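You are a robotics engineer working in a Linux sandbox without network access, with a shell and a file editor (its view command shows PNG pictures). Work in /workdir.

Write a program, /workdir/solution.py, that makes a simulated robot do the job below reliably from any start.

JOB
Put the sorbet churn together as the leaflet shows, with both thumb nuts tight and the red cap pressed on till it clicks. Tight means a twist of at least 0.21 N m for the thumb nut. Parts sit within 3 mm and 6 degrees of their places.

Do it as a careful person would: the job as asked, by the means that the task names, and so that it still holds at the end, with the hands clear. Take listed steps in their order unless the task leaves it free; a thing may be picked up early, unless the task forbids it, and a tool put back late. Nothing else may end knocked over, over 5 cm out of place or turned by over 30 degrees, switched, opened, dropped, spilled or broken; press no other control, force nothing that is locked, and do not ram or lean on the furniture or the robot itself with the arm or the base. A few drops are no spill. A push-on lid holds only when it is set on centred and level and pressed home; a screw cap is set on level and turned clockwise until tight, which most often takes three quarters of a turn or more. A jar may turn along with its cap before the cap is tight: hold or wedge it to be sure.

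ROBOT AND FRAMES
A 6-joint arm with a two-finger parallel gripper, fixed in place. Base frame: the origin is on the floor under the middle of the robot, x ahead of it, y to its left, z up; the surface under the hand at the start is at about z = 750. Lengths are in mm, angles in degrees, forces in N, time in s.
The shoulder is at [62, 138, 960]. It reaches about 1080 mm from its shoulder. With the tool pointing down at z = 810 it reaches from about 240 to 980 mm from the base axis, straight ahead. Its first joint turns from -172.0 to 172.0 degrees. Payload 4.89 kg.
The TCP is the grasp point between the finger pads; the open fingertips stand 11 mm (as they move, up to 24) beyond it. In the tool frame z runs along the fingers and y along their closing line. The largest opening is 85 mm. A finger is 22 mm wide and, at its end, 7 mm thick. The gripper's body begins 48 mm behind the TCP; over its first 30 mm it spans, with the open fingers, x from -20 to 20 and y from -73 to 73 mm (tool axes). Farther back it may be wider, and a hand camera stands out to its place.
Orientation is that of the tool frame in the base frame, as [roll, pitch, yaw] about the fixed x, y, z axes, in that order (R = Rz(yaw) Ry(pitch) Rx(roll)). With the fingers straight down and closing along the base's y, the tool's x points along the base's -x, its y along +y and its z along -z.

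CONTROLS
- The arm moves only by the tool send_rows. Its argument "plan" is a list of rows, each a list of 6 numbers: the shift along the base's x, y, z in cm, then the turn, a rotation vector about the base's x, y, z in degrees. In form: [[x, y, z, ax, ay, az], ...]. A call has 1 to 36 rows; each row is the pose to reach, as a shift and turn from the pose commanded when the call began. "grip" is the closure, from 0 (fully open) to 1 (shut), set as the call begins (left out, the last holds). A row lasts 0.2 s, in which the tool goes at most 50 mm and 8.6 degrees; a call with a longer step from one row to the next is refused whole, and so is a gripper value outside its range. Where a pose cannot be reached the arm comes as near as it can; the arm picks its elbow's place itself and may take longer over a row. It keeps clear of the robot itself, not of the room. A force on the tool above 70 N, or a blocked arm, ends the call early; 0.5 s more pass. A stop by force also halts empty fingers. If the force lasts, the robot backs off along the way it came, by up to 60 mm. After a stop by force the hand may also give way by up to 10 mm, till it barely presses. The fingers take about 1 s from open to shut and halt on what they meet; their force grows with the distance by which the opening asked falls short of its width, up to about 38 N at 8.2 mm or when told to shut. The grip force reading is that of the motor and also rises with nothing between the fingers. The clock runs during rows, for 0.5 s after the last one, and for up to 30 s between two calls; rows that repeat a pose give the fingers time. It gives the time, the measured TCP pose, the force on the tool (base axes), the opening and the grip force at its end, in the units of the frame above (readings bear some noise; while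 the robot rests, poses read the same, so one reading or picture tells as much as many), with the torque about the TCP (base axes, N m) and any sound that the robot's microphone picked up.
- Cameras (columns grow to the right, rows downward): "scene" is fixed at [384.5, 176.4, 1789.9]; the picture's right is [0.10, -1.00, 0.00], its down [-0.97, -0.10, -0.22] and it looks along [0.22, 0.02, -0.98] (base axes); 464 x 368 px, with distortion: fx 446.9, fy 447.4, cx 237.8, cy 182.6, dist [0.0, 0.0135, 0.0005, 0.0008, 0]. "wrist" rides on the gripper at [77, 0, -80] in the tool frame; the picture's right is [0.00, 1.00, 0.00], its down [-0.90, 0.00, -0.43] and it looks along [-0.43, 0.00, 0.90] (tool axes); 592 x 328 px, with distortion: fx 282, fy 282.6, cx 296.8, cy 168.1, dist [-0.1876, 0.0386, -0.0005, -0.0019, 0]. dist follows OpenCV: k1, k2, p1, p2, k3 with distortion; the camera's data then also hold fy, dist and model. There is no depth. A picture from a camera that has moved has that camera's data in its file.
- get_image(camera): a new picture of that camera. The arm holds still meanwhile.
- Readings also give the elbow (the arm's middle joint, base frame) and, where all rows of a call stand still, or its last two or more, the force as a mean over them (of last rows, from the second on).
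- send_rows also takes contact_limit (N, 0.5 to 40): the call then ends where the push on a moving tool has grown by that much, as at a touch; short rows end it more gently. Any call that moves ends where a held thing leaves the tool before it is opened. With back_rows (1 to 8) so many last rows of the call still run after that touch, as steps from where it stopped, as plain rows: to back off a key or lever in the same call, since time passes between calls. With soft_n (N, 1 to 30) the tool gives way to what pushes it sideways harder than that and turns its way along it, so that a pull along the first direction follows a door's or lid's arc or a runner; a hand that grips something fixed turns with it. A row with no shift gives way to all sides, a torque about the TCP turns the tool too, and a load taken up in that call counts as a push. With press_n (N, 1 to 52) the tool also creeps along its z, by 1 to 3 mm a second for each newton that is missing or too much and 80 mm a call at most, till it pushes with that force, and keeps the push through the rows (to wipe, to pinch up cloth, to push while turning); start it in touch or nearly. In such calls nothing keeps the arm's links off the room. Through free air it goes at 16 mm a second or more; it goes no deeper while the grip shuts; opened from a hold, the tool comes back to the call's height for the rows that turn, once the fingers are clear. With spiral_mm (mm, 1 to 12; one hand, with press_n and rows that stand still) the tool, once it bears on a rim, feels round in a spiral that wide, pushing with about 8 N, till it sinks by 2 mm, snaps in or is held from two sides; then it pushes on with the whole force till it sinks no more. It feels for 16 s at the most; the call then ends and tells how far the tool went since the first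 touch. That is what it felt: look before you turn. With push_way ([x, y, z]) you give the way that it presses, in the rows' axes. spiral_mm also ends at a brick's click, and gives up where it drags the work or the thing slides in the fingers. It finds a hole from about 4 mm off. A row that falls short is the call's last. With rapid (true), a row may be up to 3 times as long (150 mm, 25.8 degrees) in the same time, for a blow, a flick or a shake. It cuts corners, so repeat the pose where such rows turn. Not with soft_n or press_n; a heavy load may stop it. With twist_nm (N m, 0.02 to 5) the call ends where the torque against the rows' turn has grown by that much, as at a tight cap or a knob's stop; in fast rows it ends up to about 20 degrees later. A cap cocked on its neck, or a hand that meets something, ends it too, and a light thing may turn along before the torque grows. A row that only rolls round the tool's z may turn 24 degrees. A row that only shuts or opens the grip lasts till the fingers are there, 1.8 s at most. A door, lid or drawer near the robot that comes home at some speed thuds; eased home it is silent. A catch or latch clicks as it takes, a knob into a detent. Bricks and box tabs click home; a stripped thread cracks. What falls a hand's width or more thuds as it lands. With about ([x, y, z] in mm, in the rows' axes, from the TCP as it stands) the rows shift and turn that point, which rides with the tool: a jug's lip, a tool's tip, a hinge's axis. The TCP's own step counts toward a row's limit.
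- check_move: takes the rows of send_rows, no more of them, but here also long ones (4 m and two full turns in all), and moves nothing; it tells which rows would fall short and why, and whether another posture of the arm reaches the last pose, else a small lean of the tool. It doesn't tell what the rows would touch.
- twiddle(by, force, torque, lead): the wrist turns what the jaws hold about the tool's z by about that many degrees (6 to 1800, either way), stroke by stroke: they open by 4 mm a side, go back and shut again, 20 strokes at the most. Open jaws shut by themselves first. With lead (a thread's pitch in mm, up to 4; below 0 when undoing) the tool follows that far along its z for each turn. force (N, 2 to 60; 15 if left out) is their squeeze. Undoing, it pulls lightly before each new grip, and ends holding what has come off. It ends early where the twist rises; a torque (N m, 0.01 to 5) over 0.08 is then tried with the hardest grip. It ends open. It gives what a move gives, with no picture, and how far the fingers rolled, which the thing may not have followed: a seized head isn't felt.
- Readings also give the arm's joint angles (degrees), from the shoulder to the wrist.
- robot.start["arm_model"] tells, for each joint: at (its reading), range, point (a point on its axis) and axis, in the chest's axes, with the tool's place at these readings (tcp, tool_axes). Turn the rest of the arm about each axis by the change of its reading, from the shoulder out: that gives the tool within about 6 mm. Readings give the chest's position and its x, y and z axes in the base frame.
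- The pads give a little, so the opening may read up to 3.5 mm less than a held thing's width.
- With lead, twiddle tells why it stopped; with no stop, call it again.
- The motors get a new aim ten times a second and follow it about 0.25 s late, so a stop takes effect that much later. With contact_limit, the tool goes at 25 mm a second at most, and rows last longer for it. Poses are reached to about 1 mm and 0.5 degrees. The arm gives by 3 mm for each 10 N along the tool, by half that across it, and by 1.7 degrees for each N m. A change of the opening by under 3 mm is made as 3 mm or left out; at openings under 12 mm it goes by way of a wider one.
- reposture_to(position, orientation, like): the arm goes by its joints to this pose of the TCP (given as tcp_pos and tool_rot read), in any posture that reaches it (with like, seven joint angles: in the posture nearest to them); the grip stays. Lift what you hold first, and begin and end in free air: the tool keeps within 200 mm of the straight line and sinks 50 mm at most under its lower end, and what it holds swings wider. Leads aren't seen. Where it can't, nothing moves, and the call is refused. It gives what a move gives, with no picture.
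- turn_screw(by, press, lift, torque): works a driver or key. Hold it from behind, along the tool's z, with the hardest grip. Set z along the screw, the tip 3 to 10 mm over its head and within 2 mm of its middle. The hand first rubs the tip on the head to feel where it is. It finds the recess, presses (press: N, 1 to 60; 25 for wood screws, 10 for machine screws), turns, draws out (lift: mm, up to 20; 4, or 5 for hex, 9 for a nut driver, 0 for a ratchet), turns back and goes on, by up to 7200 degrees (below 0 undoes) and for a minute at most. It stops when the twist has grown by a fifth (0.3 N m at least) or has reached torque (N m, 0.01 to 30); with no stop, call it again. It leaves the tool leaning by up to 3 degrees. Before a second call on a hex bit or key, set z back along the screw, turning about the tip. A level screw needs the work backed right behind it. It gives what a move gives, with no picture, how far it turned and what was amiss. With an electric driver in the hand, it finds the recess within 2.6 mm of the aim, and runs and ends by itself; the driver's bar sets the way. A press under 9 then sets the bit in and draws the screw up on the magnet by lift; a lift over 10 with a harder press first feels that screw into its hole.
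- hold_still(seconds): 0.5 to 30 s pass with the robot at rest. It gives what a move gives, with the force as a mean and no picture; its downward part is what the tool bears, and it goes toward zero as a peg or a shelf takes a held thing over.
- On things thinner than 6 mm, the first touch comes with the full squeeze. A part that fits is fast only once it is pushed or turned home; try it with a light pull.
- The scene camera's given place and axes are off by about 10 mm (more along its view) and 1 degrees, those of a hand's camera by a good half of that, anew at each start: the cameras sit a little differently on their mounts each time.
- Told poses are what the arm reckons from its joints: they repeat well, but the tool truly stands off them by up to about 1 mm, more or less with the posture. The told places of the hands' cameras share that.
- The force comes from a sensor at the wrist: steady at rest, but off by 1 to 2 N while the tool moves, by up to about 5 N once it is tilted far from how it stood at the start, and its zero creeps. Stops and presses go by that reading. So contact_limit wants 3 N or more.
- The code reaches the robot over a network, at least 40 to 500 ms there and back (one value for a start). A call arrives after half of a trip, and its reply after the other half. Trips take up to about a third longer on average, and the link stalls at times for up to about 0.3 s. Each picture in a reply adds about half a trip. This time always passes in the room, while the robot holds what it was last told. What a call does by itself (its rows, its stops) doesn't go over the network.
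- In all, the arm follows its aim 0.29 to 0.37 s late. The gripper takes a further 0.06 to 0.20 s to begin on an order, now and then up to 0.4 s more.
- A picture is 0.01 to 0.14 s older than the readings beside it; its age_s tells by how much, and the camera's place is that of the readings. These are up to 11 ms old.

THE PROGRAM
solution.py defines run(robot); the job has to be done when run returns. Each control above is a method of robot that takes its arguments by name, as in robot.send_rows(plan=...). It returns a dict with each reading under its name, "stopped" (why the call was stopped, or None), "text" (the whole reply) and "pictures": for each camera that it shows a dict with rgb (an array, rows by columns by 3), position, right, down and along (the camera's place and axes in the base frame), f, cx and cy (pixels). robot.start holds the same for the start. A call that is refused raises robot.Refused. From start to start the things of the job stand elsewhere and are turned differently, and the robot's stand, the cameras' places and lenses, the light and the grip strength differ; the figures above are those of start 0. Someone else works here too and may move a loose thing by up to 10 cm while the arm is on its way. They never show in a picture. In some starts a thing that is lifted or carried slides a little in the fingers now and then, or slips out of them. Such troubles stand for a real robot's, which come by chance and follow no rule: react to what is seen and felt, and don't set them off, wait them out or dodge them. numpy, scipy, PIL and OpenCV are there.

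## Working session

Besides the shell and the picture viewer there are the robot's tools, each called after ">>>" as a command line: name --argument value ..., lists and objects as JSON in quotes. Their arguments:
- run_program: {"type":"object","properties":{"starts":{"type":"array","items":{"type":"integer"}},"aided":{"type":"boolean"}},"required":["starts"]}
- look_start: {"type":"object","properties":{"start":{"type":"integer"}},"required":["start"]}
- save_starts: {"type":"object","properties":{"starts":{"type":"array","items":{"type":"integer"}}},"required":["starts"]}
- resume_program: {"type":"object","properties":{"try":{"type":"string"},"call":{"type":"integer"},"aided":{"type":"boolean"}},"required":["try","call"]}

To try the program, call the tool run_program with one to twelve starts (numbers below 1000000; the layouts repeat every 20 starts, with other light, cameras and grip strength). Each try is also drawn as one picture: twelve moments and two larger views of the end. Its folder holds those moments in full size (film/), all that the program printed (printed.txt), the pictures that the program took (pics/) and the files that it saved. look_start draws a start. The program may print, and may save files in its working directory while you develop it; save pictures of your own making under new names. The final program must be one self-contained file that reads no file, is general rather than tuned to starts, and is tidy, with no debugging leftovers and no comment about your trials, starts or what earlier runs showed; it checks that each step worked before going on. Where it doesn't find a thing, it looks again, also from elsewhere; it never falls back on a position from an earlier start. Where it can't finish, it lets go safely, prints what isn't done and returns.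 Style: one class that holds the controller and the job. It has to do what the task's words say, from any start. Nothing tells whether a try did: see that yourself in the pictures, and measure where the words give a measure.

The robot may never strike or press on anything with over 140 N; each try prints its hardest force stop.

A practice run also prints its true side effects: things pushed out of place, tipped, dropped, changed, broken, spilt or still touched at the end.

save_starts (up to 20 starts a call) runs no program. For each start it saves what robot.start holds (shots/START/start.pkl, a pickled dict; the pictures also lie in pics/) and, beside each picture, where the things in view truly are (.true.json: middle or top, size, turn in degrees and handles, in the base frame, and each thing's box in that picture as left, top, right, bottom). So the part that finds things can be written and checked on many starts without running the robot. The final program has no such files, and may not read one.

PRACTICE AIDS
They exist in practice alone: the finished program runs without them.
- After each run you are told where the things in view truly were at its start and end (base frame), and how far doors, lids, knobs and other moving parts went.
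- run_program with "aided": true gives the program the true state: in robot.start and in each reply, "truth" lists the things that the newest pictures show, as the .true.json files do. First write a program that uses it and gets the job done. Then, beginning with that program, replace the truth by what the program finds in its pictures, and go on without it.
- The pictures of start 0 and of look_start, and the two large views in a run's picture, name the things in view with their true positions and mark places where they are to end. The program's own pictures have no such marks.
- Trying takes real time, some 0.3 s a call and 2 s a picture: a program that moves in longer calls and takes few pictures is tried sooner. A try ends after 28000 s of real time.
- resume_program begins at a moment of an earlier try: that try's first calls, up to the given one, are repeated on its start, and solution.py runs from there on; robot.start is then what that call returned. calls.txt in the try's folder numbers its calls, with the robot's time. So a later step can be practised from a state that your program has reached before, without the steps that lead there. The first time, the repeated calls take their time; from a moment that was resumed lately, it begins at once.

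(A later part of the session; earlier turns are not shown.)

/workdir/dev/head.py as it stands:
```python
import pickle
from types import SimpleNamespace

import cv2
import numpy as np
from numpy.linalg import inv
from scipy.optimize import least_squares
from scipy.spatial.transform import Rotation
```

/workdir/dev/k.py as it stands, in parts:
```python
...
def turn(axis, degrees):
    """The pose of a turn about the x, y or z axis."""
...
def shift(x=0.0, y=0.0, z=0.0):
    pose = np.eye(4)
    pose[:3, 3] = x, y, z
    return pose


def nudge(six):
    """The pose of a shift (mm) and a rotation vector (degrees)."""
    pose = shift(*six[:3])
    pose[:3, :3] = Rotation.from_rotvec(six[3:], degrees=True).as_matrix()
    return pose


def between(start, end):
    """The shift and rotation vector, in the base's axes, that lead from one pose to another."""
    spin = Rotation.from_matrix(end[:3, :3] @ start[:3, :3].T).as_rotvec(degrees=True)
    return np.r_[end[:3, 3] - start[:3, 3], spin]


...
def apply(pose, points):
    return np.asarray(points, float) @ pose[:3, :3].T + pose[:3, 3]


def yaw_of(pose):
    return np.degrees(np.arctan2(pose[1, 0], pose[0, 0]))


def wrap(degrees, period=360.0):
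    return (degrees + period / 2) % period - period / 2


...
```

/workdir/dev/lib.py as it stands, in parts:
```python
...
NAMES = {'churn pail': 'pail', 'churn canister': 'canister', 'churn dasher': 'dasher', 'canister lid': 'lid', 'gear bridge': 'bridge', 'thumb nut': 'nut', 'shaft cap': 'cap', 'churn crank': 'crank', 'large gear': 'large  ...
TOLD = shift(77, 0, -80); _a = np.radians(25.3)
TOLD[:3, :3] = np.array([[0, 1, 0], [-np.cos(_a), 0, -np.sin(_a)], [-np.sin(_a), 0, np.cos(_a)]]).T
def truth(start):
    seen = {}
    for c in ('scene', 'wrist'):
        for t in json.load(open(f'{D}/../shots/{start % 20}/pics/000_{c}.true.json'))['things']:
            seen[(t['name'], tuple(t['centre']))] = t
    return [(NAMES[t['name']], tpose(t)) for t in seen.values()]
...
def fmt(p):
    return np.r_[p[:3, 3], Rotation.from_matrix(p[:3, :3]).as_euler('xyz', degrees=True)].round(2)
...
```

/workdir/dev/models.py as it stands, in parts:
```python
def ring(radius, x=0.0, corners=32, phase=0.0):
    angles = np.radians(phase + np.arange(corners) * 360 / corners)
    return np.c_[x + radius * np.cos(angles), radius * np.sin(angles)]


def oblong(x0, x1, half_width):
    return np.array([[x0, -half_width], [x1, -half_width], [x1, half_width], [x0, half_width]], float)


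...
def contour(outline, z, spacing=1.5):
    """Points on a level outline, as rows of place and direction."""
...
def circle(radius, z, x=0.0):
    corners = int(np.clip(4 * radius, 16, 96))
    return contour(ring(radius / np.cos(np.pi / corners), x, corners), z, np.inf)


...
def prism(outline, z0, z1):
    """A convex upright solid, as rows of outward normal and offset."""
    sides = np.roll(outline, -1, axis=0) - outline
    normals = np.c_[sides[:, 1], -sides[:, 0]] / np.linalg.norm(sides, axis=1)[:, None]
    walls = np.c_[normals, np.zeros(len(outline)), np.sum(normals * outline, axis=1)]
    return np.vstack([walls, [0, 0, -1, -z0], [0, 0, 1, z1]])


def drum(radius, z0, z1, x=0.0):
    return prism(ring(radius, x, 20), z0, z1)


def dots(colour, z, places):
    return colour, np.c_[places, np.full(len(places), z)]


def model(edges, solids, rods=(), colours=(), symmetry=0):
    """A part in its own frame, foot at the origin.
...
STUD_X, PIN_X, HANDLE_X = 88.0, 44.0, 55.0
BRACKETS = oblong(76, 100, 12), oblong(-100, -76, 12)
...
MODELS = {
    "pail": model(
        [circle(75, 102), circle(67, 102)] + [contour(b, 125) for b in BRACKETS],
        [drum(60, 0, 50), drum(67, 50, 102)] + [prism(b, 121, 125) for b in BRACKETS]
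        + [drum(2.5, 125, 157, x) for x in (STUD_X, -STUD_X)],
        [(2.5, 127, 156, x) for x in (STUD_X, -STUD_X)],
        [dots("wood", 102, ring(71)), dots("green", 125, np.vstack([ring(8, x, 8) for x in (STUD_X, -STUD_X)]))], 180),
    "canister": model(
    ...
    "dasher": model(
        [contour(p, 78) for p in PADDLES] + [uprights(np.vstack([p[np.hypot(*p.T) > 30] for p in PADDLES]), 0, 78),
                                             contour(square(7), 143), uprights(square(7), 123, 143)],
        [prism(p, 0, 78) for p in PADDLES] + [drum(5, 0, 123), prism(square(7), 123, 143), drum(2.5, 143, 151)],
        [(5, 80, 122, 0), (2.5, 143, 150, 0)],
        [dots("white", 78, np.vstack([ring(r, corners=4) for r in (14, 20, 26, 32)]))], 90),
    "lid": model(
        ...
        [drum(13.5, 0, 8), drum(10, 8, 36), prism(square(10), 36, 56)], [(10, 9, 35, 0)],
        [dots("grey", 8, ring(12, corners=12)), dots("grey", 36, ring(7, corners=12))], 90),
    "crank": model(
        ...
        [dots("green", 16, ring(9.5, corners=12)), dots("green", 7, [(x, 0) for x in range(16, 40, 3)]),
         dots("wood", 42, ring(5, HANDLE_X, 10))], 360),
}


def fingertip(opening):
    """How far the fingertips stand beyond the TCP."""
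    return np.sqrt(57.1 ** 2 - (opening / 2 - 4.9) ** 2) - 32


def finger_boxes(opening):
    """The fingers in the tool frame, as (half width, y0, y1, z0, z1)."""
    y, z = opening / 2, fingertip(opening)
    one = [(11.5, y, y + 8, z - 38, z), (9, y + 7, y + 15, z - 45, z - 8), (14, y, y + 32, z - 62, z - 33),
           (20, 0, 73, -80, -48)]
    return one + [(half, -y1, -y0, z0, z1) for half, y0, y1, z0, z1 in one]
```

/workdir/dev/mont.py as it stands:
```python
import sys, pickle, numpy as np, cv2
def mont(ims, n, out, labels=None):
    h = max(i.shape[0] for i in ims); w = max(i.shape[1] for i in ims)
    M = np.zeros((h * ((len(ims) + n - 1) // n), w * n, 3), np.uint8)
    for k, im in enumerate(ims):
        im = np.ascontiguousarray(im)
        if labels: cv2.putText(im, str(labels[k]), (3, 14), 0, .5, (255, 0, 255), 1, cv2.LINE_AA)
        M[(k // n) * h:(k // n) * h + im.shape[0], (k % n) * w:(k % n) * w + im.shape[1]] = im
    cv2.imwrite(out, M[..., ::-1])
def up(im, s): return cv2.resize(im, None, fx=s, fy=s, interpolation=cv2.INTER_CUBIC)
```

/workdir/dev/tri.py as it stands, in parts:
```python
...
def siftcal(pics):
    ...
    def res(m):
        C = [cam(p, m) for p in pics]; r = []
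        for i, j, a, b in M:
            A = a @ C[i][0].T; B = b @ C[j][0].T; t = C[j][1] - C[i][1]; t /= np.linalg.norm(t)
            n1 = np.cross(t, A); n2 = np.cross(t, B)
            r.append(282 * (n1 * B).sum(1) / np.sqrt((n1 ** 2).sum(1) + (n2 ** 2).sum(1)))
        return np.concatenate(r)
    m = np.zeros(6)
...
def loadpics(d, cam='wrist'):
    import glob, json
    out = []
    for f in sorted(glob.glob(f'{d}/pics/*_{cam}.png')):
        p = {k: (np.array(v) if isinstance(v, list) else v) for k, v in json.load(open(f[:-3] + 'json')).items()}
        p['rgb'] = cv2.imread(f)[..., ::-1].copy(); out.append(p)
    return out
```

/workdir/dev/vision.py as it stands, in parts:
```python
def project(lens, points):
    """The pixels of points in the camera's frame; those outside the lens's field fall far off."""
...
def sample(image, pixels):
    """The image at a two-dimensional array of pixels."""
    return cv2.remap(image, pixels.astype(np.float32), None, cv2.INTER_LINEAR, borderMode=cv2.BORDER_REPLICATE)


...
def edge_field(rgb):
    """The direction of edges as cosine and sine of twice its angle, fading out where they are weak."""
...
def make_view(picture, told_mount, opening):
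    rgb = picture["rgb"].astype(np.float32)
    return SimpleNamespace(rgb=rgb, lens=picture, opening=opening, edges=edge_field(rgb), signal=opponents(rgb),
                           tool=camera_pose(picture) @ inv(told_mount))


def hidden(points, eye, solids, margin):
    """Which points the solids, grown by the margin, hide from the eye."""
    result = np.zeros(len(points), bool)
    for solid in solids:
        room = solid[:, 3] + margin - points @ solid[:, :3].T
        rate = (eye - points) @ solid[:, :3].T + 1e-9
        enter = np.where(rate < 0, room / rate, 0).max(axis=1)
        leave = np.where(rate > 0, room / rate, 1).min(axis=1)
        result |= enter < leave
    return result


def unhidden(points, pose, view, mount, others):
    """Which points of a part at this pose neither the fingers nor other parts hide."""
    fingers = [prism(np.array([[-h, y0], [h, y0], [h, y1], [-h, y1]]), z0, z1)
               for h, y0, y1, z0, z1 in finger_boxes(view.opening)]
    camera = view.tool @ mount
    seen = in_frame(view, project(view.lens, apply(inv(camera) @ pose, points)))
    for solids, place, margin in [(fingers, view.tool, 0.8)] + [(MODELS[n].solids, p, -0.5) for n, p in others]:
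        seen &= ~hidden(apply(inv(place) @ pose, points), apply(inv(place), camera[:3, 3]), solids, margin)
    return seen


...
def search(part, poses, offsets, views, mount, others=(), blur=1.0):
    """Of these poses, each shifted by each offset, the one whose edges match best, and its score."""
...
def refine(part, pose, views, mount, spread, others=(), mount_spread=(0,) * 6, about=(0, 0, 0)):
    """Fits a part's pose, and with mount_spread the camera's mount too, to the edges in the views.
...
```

View /workdir/pics/a.png

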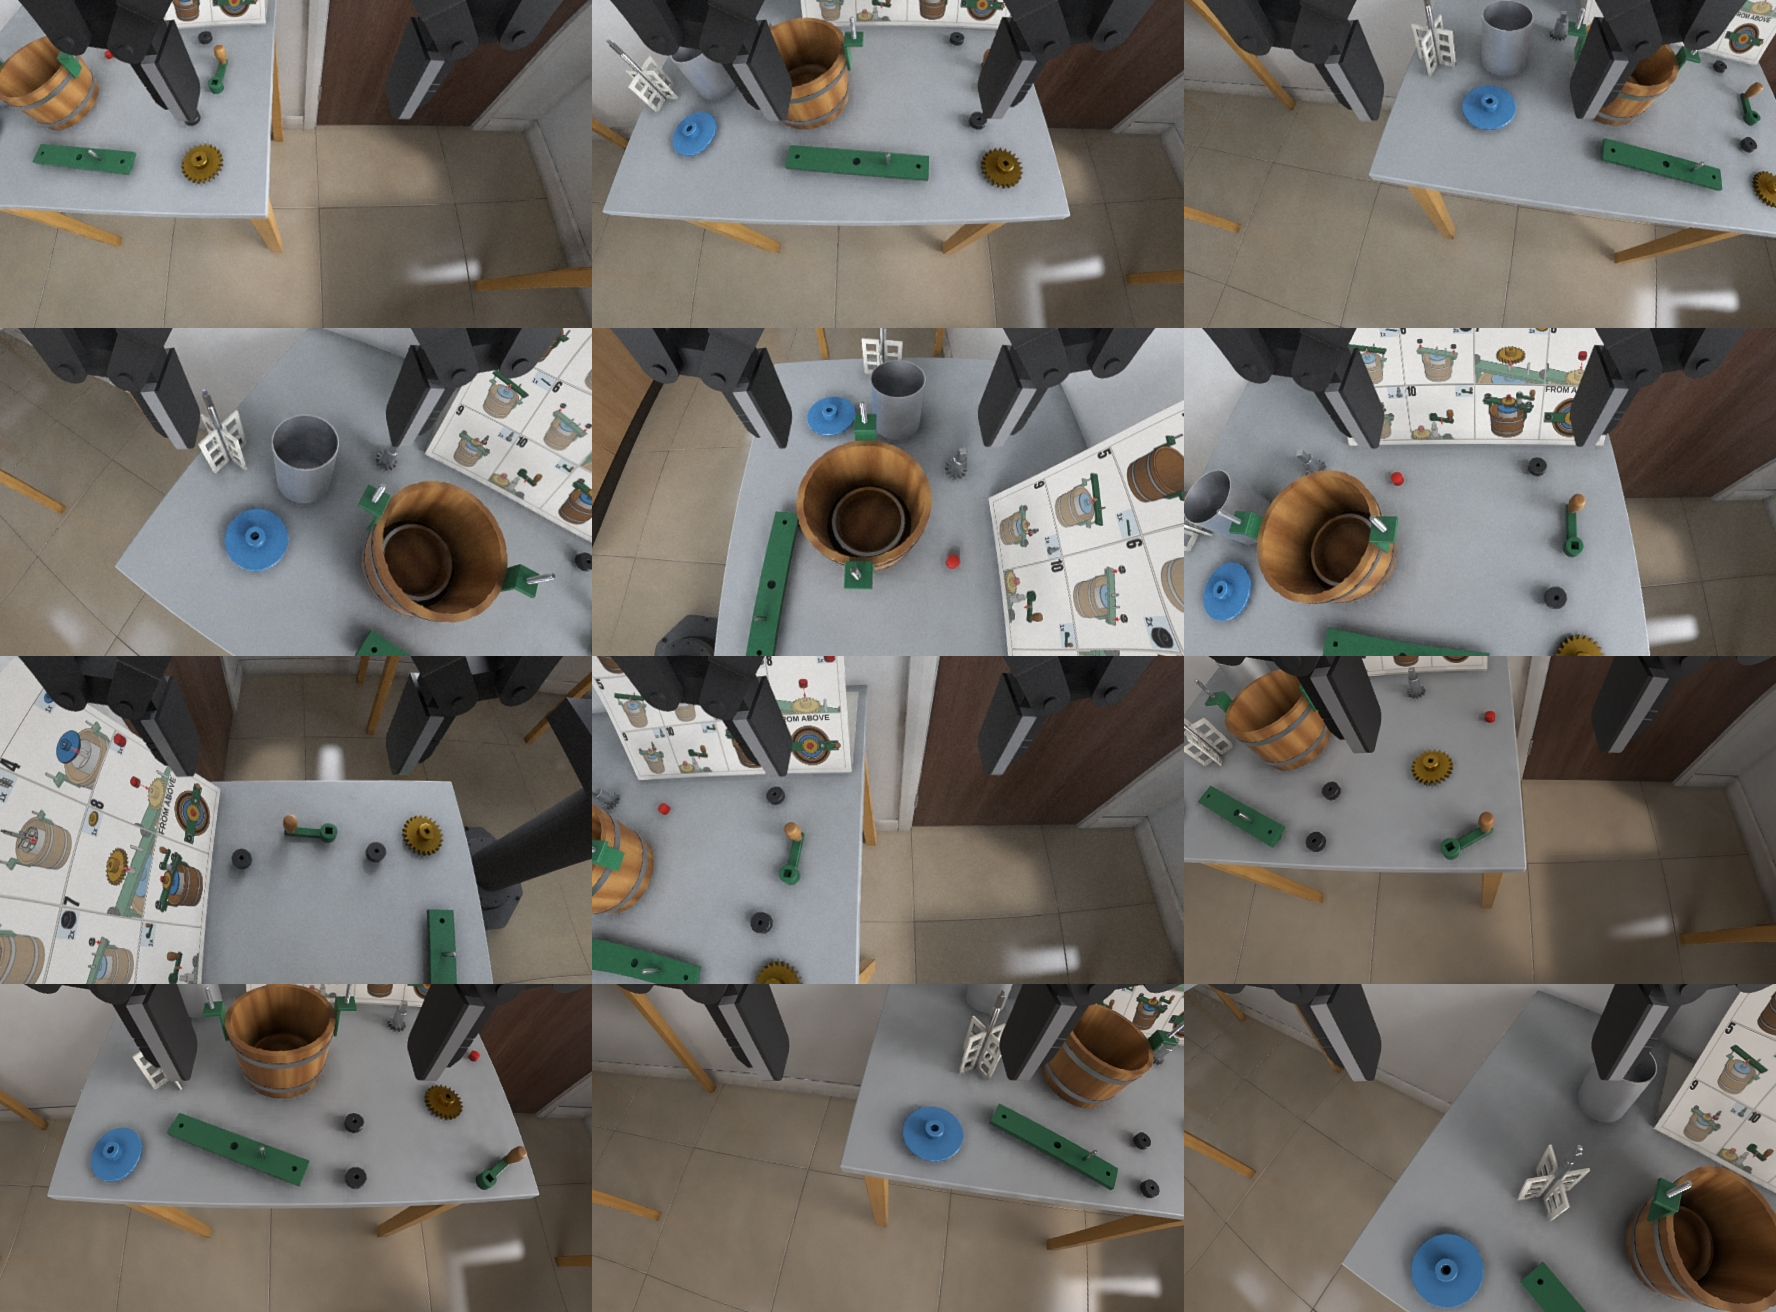

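```bash
cd /workdir/dev; sed -i 's/^TOLD = shift(77, 0, -80); _a = np.radians(25.3)/TOLD = shift(77, 0, -79.4); _a = np.radians(25.45)/' lib.py; cat > t3.py <<'EOF'
from lib import *
from tri import siftcal
S={}
for st in (1,6,16,7):
    P=loadpics(f'../runs/006_start{st}')[1:]; V=[make_view(p,TOLD,85) for p in P]
    mount=TOLD@nudge(siftcal(P)); TR=[t for t in truth(st) if t[0]!='leaflet']
    for v in V:
        g=np.mgrid[600:850:10,50:500:10].reshape(2,-1).T; g=np.c_[g,np.full(len(g),750)]
        ok=unhidden(g,np.eye(4),v,mount,[])
        ref=np.median(sample(v.rgb,project(v.lens,apply(inv(v.tool@mount),g[ok]))[None])[0],axis=0)
        if st in(6,16): print(st,ok.sum(),ref.round())
        for n,p in TR:
            for c,pts in MODELS[n].colours:
                ok=unhidden(pts,p,v,mount,[t for t in TR if t[1] is not p])&~hidden(pts,apply(inv(p),(v.tool@mount)[:3,3]),MODELS[n].solids,-1)
                if ok.sum():
                    c3=np.log((sample(v.rgb,project(v.lens,apply(inv(v.tool@mount)@p,pts[ok]))[None])[0]+12)/(ref+12))
                    S.setdefault((n,c),[]).append(np.c_[c3[:,0]-c3[:,1],c3[:,2]-c3[:,1],c3.mean(1)])
for k,v in S.items():
    v=np.vstack(v); print(k,len(v),*np.percentile(v,[5,50,95],axis=0).T.round(2))
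EOF
python3 t3.py
```

```text
mount [  -0.57   76.7  -152.27    0.19   -0.16    0.08] 1119 493 5.033315309038661 5.17643327746564
mount [ -1.18  34.95 -68.43   0.11   0.18   0.53] 987 413 5.408578208293299 5.437694289332687
6 385 [126. 115.  86.]
6 76 [ 53. 102.  76.]
6 477 [153. 156. 161.]
6 914 [105.  93.  82.]
6 690 [137. 135. 137.]
6 1057 [152. 154. 158.]
6 590 [140. 143. 148.]
6 1075 [150. 152. 156.]
mount [ 4.16  0.97  5.71  0.11 -0.12  0.25] 890 389 4.8283419539402335 4.976290559155547
16 805 [120. 109. 105.]
16 979 [122. 114. 112.]
16 881 [115. 106. 105.]
16 837 [80. 78. 73.]
16 706 [89. 85. 81.]
16 1125 [119. 107. 105.]
16 562 [134. 132. 132.]
16 974 [132. 121. 119.]
mount [ -1.93 -11.91  22.89   0.24   0.32   0.37] 991 405 5.470930772036508 6.2522738969526666
('pail', 'wood') 657 [-0.1   0.24  0.39] [-0.52 -0.27  0.17] [-1.38 -0.34  0.22]
('pail', 'green') 276 [-0.6  -0.04  0.4 ] [-0.48 -0.17  0.14] [-0.86 -0.31  0.31]
('canister', 'grey') 311 [-0.57 -0.03  0.22] [-0.19  0.05  0.37] [-0.65 -0.09  0.56]
('dasher', 'white') 266 [-0.07 -0.01  0.55] [-0.24 -0.02  0.34] [-0.56  0.14  0.76]
('lid', 'blue') 1082 [-0.65 -0.45  0.21] [-0.2   0.28  0.44] [-0.62 -0.08  0.63]
('bridge', 'green') 828 [-0.69 -0.17  0.29] [-0.34 -0.18  0.29] [-0.88 -0.39  0.39]
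('large gear', 'brass') 1217 [-0.11  0.08  0.52] [-1.01 -0.07  0.37] [-1.11 -0.18  0.75]
('small gear', 'grey') 269 [-0.16 -0.06  0.01] [-0.05  0.02  0.27] [-0.72 -0.14  0.71]
('nut', 'black') 878 [-0.16 -0.03  0.07] [-0.12  0.02  0.26] [-1.14 -0.29  0.53]
('cap', 'red') 222 [-0.17  0.    1.11] [-0.13 -0.02  0.26] [-0.81 -0.1   0.75]
('crank', 'green') 339 [-0.67 -0.05  0.02] [-0.36 -0.03  0.36] [-0.95 -0.22  0.67]
('crank', 'wood') 168 [-0.36 -0.02  0.26] [-0.36 -0.01  0.36] [-0.9  -0.12  0.49]
```

```bash
cd /workdir/dev; sed -i 's/        return np.concatenate(r)$/        return np.concatenate(r + [m \/ np.array([6, 6, 6, 1, 1, 1]) * .5])/' tri.py; sed -i 's/^        ref=np.median.*/        ref=np.full(3,np.median(v.rgb.mean(2)))/; /if st in(6,16)/d' t3.py; python3 t3.py
```

```text
mount [-0.58  3.96 -0.17  0.17 -0.1   0.02] 1125 495 4.909909610974611 5.1257553633343855
mount [-1.24  3.24 -1.5   0.14  0.2   0.49] 993 416 5.352179245152474 5.416071681265249
mount [ 4.13  2.95  1.46  0.11 -0.11  0.25] 896 395 4.59430560350043 4.71557939965791
mount [-1.93 -1.07 -0.16  0.23  0.32  0.37] 997 415 5.027540335827716 5.674707321451303
('pail', 'wood') 627 [0.21 0.31 0.38] [-0.48 -0.38 -0.26] [-0.67 -0.27 -0.  ]
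('pail', 'green') 237 [-0.64 -0.52 -0.11] [-0.3  -0.25 -0.03] [-0.77 -0.58 -0.19]
('dasher', 'white') 305 [-0.02  0.01  0.03] [-0.06 -0.01  0.01] [-0.08  0.36  0.65]
('lid', 'blue') 1214 [-0.56 -0.51 -0.29] [0.23 0.33 0.36] [-0.37 -0.11  0.07]
('bridge', 'green') 824 [-0.67 -0.54 -0.22] [-0.3  -0.26 -0.06] [-0.57 -0.44 -0.04]
('large gear', 'brass') 1202 [0.14 0.26 0.34] [-1.05 -0.9  -0.4 ] [-1.05 -0.64  0.03]
('small gear', 'grey') 309 [-0.04 -0.01  0.02] [-0.01  0.03  0.07] [-0.68 -0.27  0.21]
('crank', 'green') 370 [-0.65 -0.5  -0.15] [-0.31 -0.24 -0.04] [-0.95 -0.45 -0.01]
('crank', 'wood') 170 [0.02 0.28 0.35] [-0.41 -0.29 -0.01] [-0.41 -0.11  0.22]
('nut', 'black') 919 [-0.05 -0.01  0.03] [0.   0.04 0.09] [-1.03 -0.69  0.1 ]
('cap', 'red') 237 [0.12 1.01 1.26] [-0.15 -0.05  0.03] [-0.88 -0.42  0.15]
('canister', 'grey') 333 [-0.05 -0.02  0.01] [0.01 0.05 0.1 ] [-0.88 -0.46  0.09]
```

```bash
cd /workdir/dev; python3 - <<'EOF'
import re
s=open('models.py').read()
s=s.replace('''    """A convex upright solid, as rows of outward normal and offset."""''','''    """A convex upright solid, with its corners and its faces (rows of outward normal and offset)."""''')
s=s.replace('''    return np.vstack([walls, [0, 0, -1, -z0], [0, 0, 1, z1]])''','''    return SimpleNamespace(faces=np.vstack([walls, [0, 0, -1, -z0], [0, 0, 1, z1]]),
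                           corners=np.array([(x, y, z) for x, y in outline for z in (z0, z1)], float))''')
s=s.replace('[circle(75, 102), circle(67, 102)] + [contour(b, 125) for b in BRACKETS]','[circle(75, 105), circle(67, 105)] + [contour(b, 127) for b in BRACKETS]')
s=s.replace('[drum(60, 0, 50), drum(67, 50, 102)] + [prism(b, 121, 125) for b in BRACKETS]\n        + [drum(2.5, 125, 157, x)','[drum(66, 0, 45), drum(71, 45, 80), drum(74, 80, 105)] + [prism(b, 123, 127) for b in BRACKETS]\n        + [prism(oblong(x - 2, x + 2, 12), 72, 123) for x in (78, -78)] + [drum(2.5, 127, 157, x)')
s=s.replace('dots("wood", 102','dots("wood", 105').replace('dots("green", 125','dots("green", 127').replace('(2.5, 127, 156','(2.5, 128, 156')
s=s.replace('contour(p, 78)','contour(p, 80)').replace('0, 78)','0, 80)').replace('dots("white", 78, np.vstack([ring(r, corners=4) for r in (14, 20, 26, 32)]))','dots("grey", 80, ring(20)), dots("busy", 40, ring(18))').replace('(5, 80, 122, 0)','(5, 82, 122, 0)')
s=s.replace('[dots("grey", 8, ring(12, corners=12)), dots("grey", 36, ring(7, corners=12))]','[dots("busy", 8, ring(13, corners=12)), dots("grey", 36, ring(7, corners=12)), dots("busy", 36, ring(7))]')
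s=s.replace('''         dots("wood", 42, ring(5, HANDLE_X, 10))], 360),
''','''         dots("wood", 42, ring(5, HANDLE_X, 10))], 360),
    "leaflet": model([np.zeros((0, 6))], [prism(np.array([[-3.0, 0], [200, 0], [190, 268]]), -215, 215)]),
''')
s=s[:s.index('def finger_boxes')]+'''def fingers(opening):
    """The solids of both fingers in the tool frame."""
    y, z = opening / 2, fingertip(opening)
    boxes = [(11.5, y, y + 8, z - 38, z), (9, y + 7, y + 15, z - 45, z - 8), (18, y, y + 32, z - 62, z - 33),
             (20, 0, 73, -80, -48)]
    return [prism(side * np.array([[-half, y0], [half, y0], [half, y1], [-half, y1]]), z0, z1)
            for half, y0, y1, z0, z1 in boxes for side in (1, -1)]
'''
open('models.py','w').write(s)
s=open('vision.py').read()
s=s.replace('solid[:, 3] + margin - points @ solid[:, :3].T','solid.faces[:, 3] + margin - points @ solid.faces[:, :3].T').replace('(eye - points) @ solid[:, :3].T','(eye - points) @ solid.faces[:, :3].T')
s=s.replace('''    fingers = [prism(np.array([[-h, y0], [h, y0], [h, y1], [-h, y1]]), z0, z1)
               for h, y0, y1, z0, z1 in finger_boxes(view.opening)]
''','').replace('[(fingers, view.tool, 0.8)]','[(view.fingers, view.tool, 0.8)]').replace('opening=opening, edges','fingers=fingers(opening), edges')
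open('vision.py','w').write(s)
EOF
cat > detect.py <<'EOF'
TABLE_Z = 750.0
HUES = {"wood": (0.30, -0.37, 0.13), "green": (-0.5, -0.24, 0.22), "blue": (-0.48, 0.31, 0.2),
        "brass": (0.26, -0.85, 0.25), "red": (1.05, -0.05, 0.4), "grey": (0.0, 0.02, 0.12)}


def likeness(colour, rgb, level):
    """How well pixels fit a named colour (0 to 1) in a picture of this general brightness."""
    if colour == "busy":
        return cv2.GaussianBlur(np.linalg.norm(edge_field(rgb), axis=2), (0, 0), 1.5)
    logs = np.log(rgb + 12)
    red, blue, width = HUES.get(colour, HUES["grey"])
    off = (logs[..., 0] - logs[..., 1] - red) ** 2 + (logs[..., 2] - logs[..., 1] - blue) ** 2
    fit = np.exp(-0.5 * off / width ** 2)
    if colour == "black":
        fit *= np.clip((np.log(level + 12) - logs[..., 1] - 0.2) / 0.35, 0, 1)
    return fit


def colour_match(part, pose, views, mount, others=()):
    """The mean fit of a part's colours at this pose."""
    fits = []
    for view in views:
        to_camera = inv(view.tool @ mount) @ pose
        for colour, points in part.colours:
            seen = unhidden(points, pose, view, mount, others) & ~hidden(points, inv(to_camera)[:3, 3], part.solids, -1.5)
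            if colour != "busy" and seen.any():
                pixels = project(view.lens, apply(to_camera, points[seen]))
                fits += list(likeness(colour, sample(view.rgb, pixels[None]), np.median(view.rgb))[0])
    return np.sum(fits) / (len(fits) + 2)


def uncovered(view, mount, others):
    """A mask of the pixels that show neither the fingers nor the given parts."""
    mask = np.ones(view.rgb.shape[:2], np.float32)
    for solids, pose in [(view.fingers, view.tool)] + [(MODELS[name].solids, pose) for name, pose in others]:
        for solid in solids:
            a, b = solid.corners[:, None, None], solid.corners[None, :, None]
            filled = (a + (b - a) * np.linspace(0, 1, 5 if len(a) > 8 else 20)[:, None]).reshape(-1, 3)
            points = apply(inv(view.tool @ mount) @ pose, filled)
            points = points[np.hypot(points[:, 0], points[:, 1]) < 1.85 * points[:, 2]]
            if len(points) > 2:
                cv2.fillConvexPoly(mask, cv2.convexHull(project(view.lens, points).round().astype(np.int32)), 0)
    mask[[0, -1]] = mask[:, [0, -1]] = 0
    return cv2.erode(mask, np.ones((5, 5)))


def candidates(part, views, mount, others, count=6, cell=2.0):
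    """The likeliest poses of a part that stands on the table, from level maps merged over the views."""
    grid = np.mgrid[330:1130:cell, -350:850:cell].transpose(1, 2, 0).astype(np.float32)
    masks = [uncovered(view, mount, others) for view in views]

    def merged(z, feature):
        points = np.dstack([grid, np.full(grid.shape[:2], TABLE_Z + z, np.float32)])
        total, weights = 0.0, 0.15
        for view, mask in zip(views, masks):
            inside = apply(inv(view.tool @ mount), points).astype(np.float32)
            pixels = project(view.lens, inside)
            weight = (sample(mask, pixels) * np.clip(350 / np.linalg.norm(inside, axis=2), 0, 1.2) ** 2)[..., None]
            total = total + weight * np.atleast_3d(feature(sample(view.rgb, pixels), np.median(view.rgb)))
            weights = weights + weight
        return total / weights

    def gather(layer, points, weights):
        cells = np.round(points[:, :2] / cell).astype(int)
        half = np.abs(cells).max()
        kernel = np.zeros((2 * half + 1,) * 2, np.float32)
        np.add.at(kernel, tuple((cells + half).T), weights)
        return cv2.filter2D(layer, -1, kernel, borderType=cv2.BORDER_CONSTANT)

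    level = part.edges[(part.edges[:, 5] == 0) & (part.edges[:, 2] > 0)]
    edge_layers = {z: cv2.GaussianBlur(merged(z, lambda rgb, _: edge_field(rgb)), (0, 0), 0.6) for z in set(level[:, 2])}
    colour_layers = [merged(points[0, 2], partial(likeness, colour))[..., 0] for colour, points in part.colours]
    reach = np.hypot(level[:, 0], level[:, 1]).max()
    yaws = np.arange(0, max(part.symmetry, 1), np.degrees(2.5 / reach))
    best, best_yaw = np.zeros((2, *grid.shape[:2]))
    for yaw in yaws:
        edges = colours = 0.0
        for z, layer in edge_layers.items():
            rows = level[level[:, 2] == z]
            points, doubled = apply(turn("z", yaw), rows[:, :3]), 2 * (np.arctan2(rows[:, 4], rows[:, 3]) + np.radians(yaw))
            edges += gather(layer[..., 0], points, np.cos(doubled)) - gather(layer[..., 1], points, np.sin(doubled))
        for layer, (_, points) in zip(colour_layers, part.colours):
            colours += gather(layer, apply(turn("z", yaw), points), 1 / len(points))
        score = (edges / len(level) + 0.1) * (colours / len(colour_layers)) ** 2
        best, best_yaw = np.maximum(best, score), np.where(score > best, yaw, best_yaw)
    poses = []
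    for _ in range(count):
        at = np.unravel_index(best.argmax(), best.shape)
        if best[at] > 0:
            poses.append(shift(*grid[at], TABLE_Z) @ turn("z", best_yaw[at]))
        best[np.linalg.norm(grid - grid[at], axis=2) < 20] = 0
    return poses


def offset_grid(reach, step):
    return np.array([(x, y, 0.0) for x in np.arange(-reach, reach + 1e-6, step) for y in np.arange(-reach, reach + 1e-6, step)])


def settle_pose(part, pose, views, mount, others, reach=4.0, swing=6.0):
    """The best pose on the same level within reach (mm) and swing (degrees), with its edge and colour match."""
    size = np.hypot(part.edges[:, 0], part.edges[:, 1]).max()
    step = min(np.degrees(1.2 / size), 4.0)
    half = round(min(swing, part.symmetry / 2) / step)
    poses = [pose @ turn("z", k * step) for k in range(-half, half + 1)]
    pose, _ = search(part, poses, offset_grid(reach, 1.0), views, mount, others)
    pose, _, share = refine(part, pose, views, mount, (2, 2, 0, 0, 0, 4 if part.symmetry else 0), others)
    return pose, share, colour_match(part, pose, views, mount, others)


def feature_rays(views):
    """For pairs of views, the rays in the camera's frame of the spots that look alike in both."""
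    sift, found, pairs = cv2.SIFT_create(contrastThreshold=0.02), [], []
    for view in views:
        spots, looks = sift.detectAndCompute(view.signal[..., 0].astype(np.uint8), None)
        if len(spots) < 5:
            continue
        lens = view.lens
        matrix = np.array([[lens["f"], 0, lens["cx"]], [0, lens["fy"], lens["cy"]], [0, 0, 1]])
        flat = cv2.undistortPointsIter(np.array([[spot.pt] for spot in spots]) - 0.25, matrix, np.array(lens["dist"], float),
                                       None, None, (cv2.TERM_CRITERIA_COUNT, 20, 0))[:, 0]
        rays = np.c_[flat, np.ones(len(flat))] / np.sqrt(1 + np.sum(flat ** 2, axis=1))[:, None]
        for other, other_rays, other_looks in found:
            alike = np.array([(a.queryIdx, a.trainIdx) for a, b in cv2.BFMatcher().knnMatch(looks, other_looks, 2)
                              if a.distance < 0.75 * b.distance])
            if len(alike) and np.linalg.norm(between(view.tool, other.tool)[:3]) > 40:
                pairs.append((view, rays[alike[:, 0]], other, other_rays[alike[:, 1]]))
        found.append((view, rays, looks))
    return pairs


def crossings(pairs, mount):
    """Where the paired rays come nearest, and by what angle (radians) they miss each other."""
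    points, misses = [], []
    for view, rays, other, other_rays in pairs:
        first, second = view.tool @ mount, other.tool @ mount
        a, b, base = rays @ first[:3, :3].T, other_rays @ second[:3, :3].T, second[:3, 3] - first[:3, 3]
        across, plane_a, plane_b = np.cross(a, b), np.cross(base, a), np.cross(base, b)
        points.append(first[:3, 3] + a * (np.sum(plane_b * across, 1) / (np.sum(across ** 2, 1) + 1e-12))[:, None])
        misses.append(across @ base / np.sqrt(np.sum(plane_a ** 2 + plane_b ** 2, 1)))
    return np.vstack(points), np.concatenate(misses)


def rough_mount(pairs, told):
    """The camera's mount that makes the paired rays meet."""
    def residuals(six):
        return np.r_[300 * crossings(pairs, told @ nudge(six))[1], six / (12, 12, 12, 2, 2, 2)]

    six = np.zeros(6)
    for scale in (3.0, 1.0, 0.5):
        six = least_squares(residuals, six, loss="cauchy", f_scale=scale).x
    return told @ nudge(six)


def find_leaflet(pairs, mount):
    """The pose of the leaflet, the slanted face that holds most of the matched spots; or None."""
    points, misses = crossings(pairs, mount)
    points = points[(np.abs(misses) < 0.005) & (points[:, 2] > TABLE_Z + 8) & (points[:, 2] < TABLE_Z + 270)]
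    best = (20, None)
    for yaw in np.arange(-45, 45.1, 0.5):
        local = apply(turn("z", -yaw), points)
        feet = local[:, 0] - 0.715 * (local[:, 2] - TABLE_Z)
        close = np.abs(feet[:, None] - feet) < 5
        if len(points) and close.sum(axis=1).max() > best[0]:
            on = close[close.sum(axis=1).argmax()]
            middle = np.percentile(local[on, 1], (1, 99)).mean()
            best = (on.sum(), turn("z", yaw) @ shift(np.median(feet[on]), middle, TABLE_Z) @ turn("x", 90))
    return best[1]
EOF
sed -i 's/^import pickle/import pickle\nfrom functools import partial/' head.py
cat > t4.py <<'EOF'
from lib import *
for st in (1,6,16,7):
    P=loadpics(f'../runs/006_start{st}')[1:]; V=[make_view(p,TOLD,85) for p in P]
    t=time.time(); pairs=feature_rays(V); mount=rough_mount(pairs,TOLD); lf=find_leaflet(pairs,mount)
    print('==',st,between(TOLD,mount).round(2),fmt(lf),round(time.time()-t,1))
    TR=truth(st); others=[('leaflet',lf)]
    for n in ('pail','bridge','lid','large gear','crank','cap','canister','dasher','nut','nut','small gear'):
        t=time.time(); C=candidates(MODELS[n],V,mount,others,4); t1=time.time()-t
        R=[settle_pose(MODELS[n],c,V,mount,others) for c in C]
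        err=lambda p:min([(np.linalg.norm(p[:2,3]-q[:2,3]).round(1),wrap(yaw_of(p)-yaw_of(q),MODELS[n].symmetry or 1).round(1)) for m,q in TR if m==n])
        print(n,' | '.join(f'{err(p)[0]} {err(p)[1]} e{s:.2f} c{c:.2f}' for p,s,c in R),f'{t1:.1f}s {time.time()-t:.1f}s')
        others.append((n,max(R,key=lambda r:r[1]*r[2])[0]))
EOF
python3 t4.py
```

```text
== 1 [-3.66 -0.64 -1.66  0.07  0.21  0.05] [781.09 176.19 750.    90.     0.     1.5 ] 2.6
pail 0.4 -0.2 e0.60 c0.87 | 23.1 -14.9 e0.20 c0.44 | 11.6 7.8 e0.23 c0.42 | 14.2 56.7 e0.14 c0.44 19.3s 23.6s
bridge 0.6 179.6 e0.67 c0.84 | 17.7 -0.4 e0.44 c0.75 | 18.0 -0.4 e0.44 c0.78 | 38.1 179.6 e0.39 c0.68 31.7s 35.5s
lid 0.5 0.0 e0.76 c0.92 | 17.6 0.0 e0.16 c0.70 | 17.6 0.0 e0.12 c0.69 | 18.3 0.0 e0.12 c0.72 2.6s 3.9s
large gear 0.8 30.1 e0.65 c0.81 | 23.4 -28.6 e0.18 c0.36 | 24.4 27.0 e0.18 c0.33 | 23.8 -15.6 e0.19 c0.38 3.8s 6.6s
crank 1.0 -0.2 e0.78 c0.75 | 17.2 0.9 e0.25 c0.26 | 18.2 11.6 e0.23 c0.41 | 34.2 168.9 e0.21 c0.32 20.7s 26.4s
cap 0.1 0.0 e0.83 c0.76 | 580.0 0.0 e0.40 c0.83 | 496.5 0.0 e0.60 c0.70 | 561.3 0.0 e0.21 c0.68 1.4s 2.1s
canister 1.3 0.0 e0.45 c0.87 | 166.7 0.0 e0.07 c0.69 | 75.8 0.0 e0.08 c0.74 | 150.9 0.0 e0.06 c0.70 1.8s 3.5s
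dasher 0.9 0.1 e0.62 c0.95 | 11.2 -12.9 e0.27 c0.96 | 556.4 -8.6 e0.29 c0.57 | 20.3 -42.5 e0.20 c0.94 4.6s 9.2s
nut 0.5 -13.1 e0.85 c0.57 | 0.9 9.8 e0.83 c0.55 | 71.2 5.4 e0.31 c0.39 | 187.0 -12.6 e0.15 c0.59 2.5s 4.3s
nut 0.9 9.8 e0.83 c0.55 | 71.2 5.4 e0.31 c0.39 | 187.0 -12.6 e0.15 c0.59 | 202.1 -6.3 e0.04 c0.62 2.5s 4.2s
small gear 0.8 -1.2 e0.57 c0.85 | 20.1 -6.0 e0.23 c0.84 | 211.6 1.9 e0.18 c0.79 | 349.1 22.4 e0.26 c0.55 4.7s 7.8s
== 6 [-2.05 -0.51 -4.46 -0.3   0.11  0.44] [873.56 222.36 750.    90.     0.    -0.5 ] 2.0
pail 1.4 0.6 e0.38 c0.68 | 15.9 10.1 e0.25 c0.45 | 15.6 -0.9 e0.21 c0.47 | 13.2 -8.6 e0.24 c0.37 17.0s 20.9s
bridge 2.0 1.5 e0.33 c0.89 | 15.6 0.5 e0.26 c0.78 | 15.2 -179.7 e0.26 c0.81 | 38.2 2.0 e0.19 c0.75 30.3s 34.0s
lid 1.9 0.0 e0.48 c0.95 | 11.5 0.0 e0.15 c0.74 | 12.3 0.0 e0.17 c0.79 | 17.9 0.0 e0.13 c0.69 2.4s 3.6s
large gear 1.2 -14.2 e0.41 c0.84 | 21.1 37.2 e0.19 c0.37 | 19.2 7.2 e0.18 c0.38 | 25.0 -44.5 e0.20 c0.37 3.5s 6.5s
crank 0.8 -0.5 e0.44 c0.75 | 57.7 171.9 e0.29 c0.24 | 23.5 -7.1 e0.22 c0.25 | 24.3 13.6 e0.20 c0.31 20.1s 24.3s
cap 3.0 -0.0 e0.60 c0.84 | 476.1 -0.0 e0.17 c0.12 | 478.0 -0.0 e0.17 c0.12 | 762.4 -0.0 e0.33 c0.08 1.6s 2.4s
canister 1.5 0.0 e0.47 c0.91 | 81.1 0.0 e0.14 c0.91 | 137.8 0.0 e0.09 c0.68 | 500.8 0.0 e0.12 c0.88 2.0s 3.8s
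dasher 2.0 0.1 e0.56 c0.87 | 32.2 -29.0 e0.32 c0.89 | 19.4 6.1 e0.31 c0.90 | 557.2 -22.6 e0.12 c0.87 5.6s 10.0s
nut 1.4 11.7 e0.45 c0.76 | 0.5 -14.2 e0.50 c0.76 | 303.8 5.6 e0.15 c0.57 | 356.3 7.8 e0.29 c0.37 2.1s 3.8s
nut 1.4 11.7 e0.45 c0.76 | 303.8 5.6 e0.15 c0.57 | 356.3 7.8 e0.29 c0.37 | 302.6 -6.2 e0.14 c0.52 3.3s 5.4s
small gear 867.4 -10.4 e0.30 c0.80 | 1.4 -7.2 e0.40 c0.93 | 841.0 5.5 e0.23 c0.82 | 827.2 -4.6 e0.15 c0.78 4.7s 8.1s
== 16 [-3.77  3.78  1.9  -0.05  0.2   0.25] [866.94 191.18 750.    90.     0.     1.  ] 2.5
pail 0.9 0.4 e0.35 c0.84 | 14.3 -8.4 e0.23 c0.42 | 43.4 28.8 e0.19 c0.36 | 16.0 11.0 e0.23 c0.42 21.5s 26.1s
bridge 0.9 0.2 e0.40 c0.95 | 17.0 0.2 e0.29 c0.86 | 13.2 0.3 e0.26 c0.86 | 38.3 -179.7 e0.23 c0.76 29.6s 33.6s
lid 0.8 0.0 e0.36 c0.97 | 16.3 0.0 e0.15 c0.77 | 12.5 0.0 e0.12 c0.77 | 25.2 0.0 e0.10 c0.58 2.8s 4.2s
large gear 1.2 -44.8 e0.46 c0.89 | 20.1 9.9 e0.17 c0.39 | 20.0 -34.2 e0.16 c0.42 | 24.8 -18.3 e0.17 c0.38 3.5s 6.2s
crank 1.0 -0.5 e0.44 c0.88 | 19.2 -10.9 e0.25 c0.45 | 42.9 -179.5 e0.31 c0.31 | 19.4 11.1 e0.25 c0.44 21.0s 24.0s
cap 1.1 0.0 e0.43 c0.91 | 446.6 0.0 e0.24 c0.08 | 247.2 0.0 e0.14 c0.12 | 211.2 0.0 e0.12 c0.13 1.1s 1.8s
canister 5.6 0.0 e0.38 c0.95 | 439.0 0.0 e0.11 c0.88 | 284.1 0.0 e0.07 c0.73 | 445.8 0.0 e0.09 c0.91 1.6s 3.0s
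dasher 1.0 -0.4 e0.54 c0.85 | 30.7 -34.7 e0.23 c0.91 | 32.0 28.1 e0.23 c0.91 | 9.7 3.5 e0.31 c0.84 3.9s 8.0s
nut 0.8 -13.0 e0.42 c0.94 | 1.2 -2.1 e0.37 c0.96 | 216.9 12.6 e0.16 c0.87 | 242.0 -9.1 e0.31 c0.30 1.9s 4.0s
nut 1.2 -2.1 e0.37 c0.96 | 216.9 12.6 e0.16 c0.87 | 242.0 -9.1 e0.31 c0.30 | 199.7 12.6 e0.11 c0.60 2.0s 3.6s
small gear 1.0 -5.0 e0.36 c0.94 | 538.9 -0.6 e0.20 c0.71 | 20.6 -24.2 e0.19 c0.93 | 528.0 28.7 e0.15 c0.67 5.9s 8.9s
== 7 [ 0.34 -2.67  2.04 -0.53  0.36  0.13] [921.63 154.8  750.    90.     0.    -2.5 ] 2.5
pail 1.5 -2.1 e0.31 c0.62 | 17.0 10.2 e0.18 c0.44 | 36.1 -20.7 e0.15 c0.28 | 23.9 -8.0 e0.14 c0.35 17.6s 22.2s
bridge 1.8 -180.0 e0.37 c0.58 | 14.5 -180.0 e0.31 c0.55 | 15.2 -179.9 e0.30 c0.52 | 40.5 0.2 e0.28 c0.48 26.6s 30.0s
lid 3.1 0.0 e0.39 c0.89 | 14.5 0.0 e0.13 c0.68 | 16.0 0.0 e0.16 c0.72 | 19.7 0.0 e0.13 c0.67 2.6s 3.8s
large gear 1.4 15.2 e0.37 c0.74 | 25.8 -3.1 e0.17 c0.37 | 20.4 22.6 e0.19 c0.45 | 22.8 -37.9 e0.18 c0.41 2.9s 5.6s
crank 0.6 2.4 e0.40 c0.56 | 50.8 178.8 e0.29 c0.26 | 18.5 16.7 e0.24 c0.39 | 17.7 -1.0 e0.20 c0.25 18.2s 22.3s
cap 1.6 0.0 e0.37 c0.61 | 15.3 0.0 e0.24 c0.28 | 568.4 0.0 e0.28 c0.09 | 222.2 0.0 e0.12 c0.12 1.4s 2.4s
canister 4.1 0.0 e0.43 c0.88 | 81.2 0.0 e0.11 c0.91 | 388.5 0.0 e0.12 c0.72 | 528.6 0.0 e0.11 c0.91 2.3s 4.0s
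dasher 1.1 -0.2 e0.47 c0.96 | 31.6 14.1 e0.17 c0.93 | 222.1 18.4 e0.08 c0.83 | 320.3 19.6 e0.11 c0.96 4.3s 8.6s
nut 1.4 10.9 e0.42 c0.67 | 0.4 -5.8 e0.34 c0.51 | 512.3 2.8 e0.09 c0.89 | 472.1 2.6 e0.13 c0.77 2.1s 3.8s
nut 0.4 -5.8 e0.34 c0.51 | 512.3 2.8 e0.09 c0.89 | 472.1 2.6 e0.13 c0.77 | 484.4 -5.2 e0.09 c0.86 2.6s 4.6s
small gear 0.5 -27.8 e0.37 c0.91 | 393.1 -5.9 e0.21 c0.81 | 386.2 12.5 e0.15 c0.80 | 31.9 5.8 e0.14 c0.94 5.6s 9.0s
```

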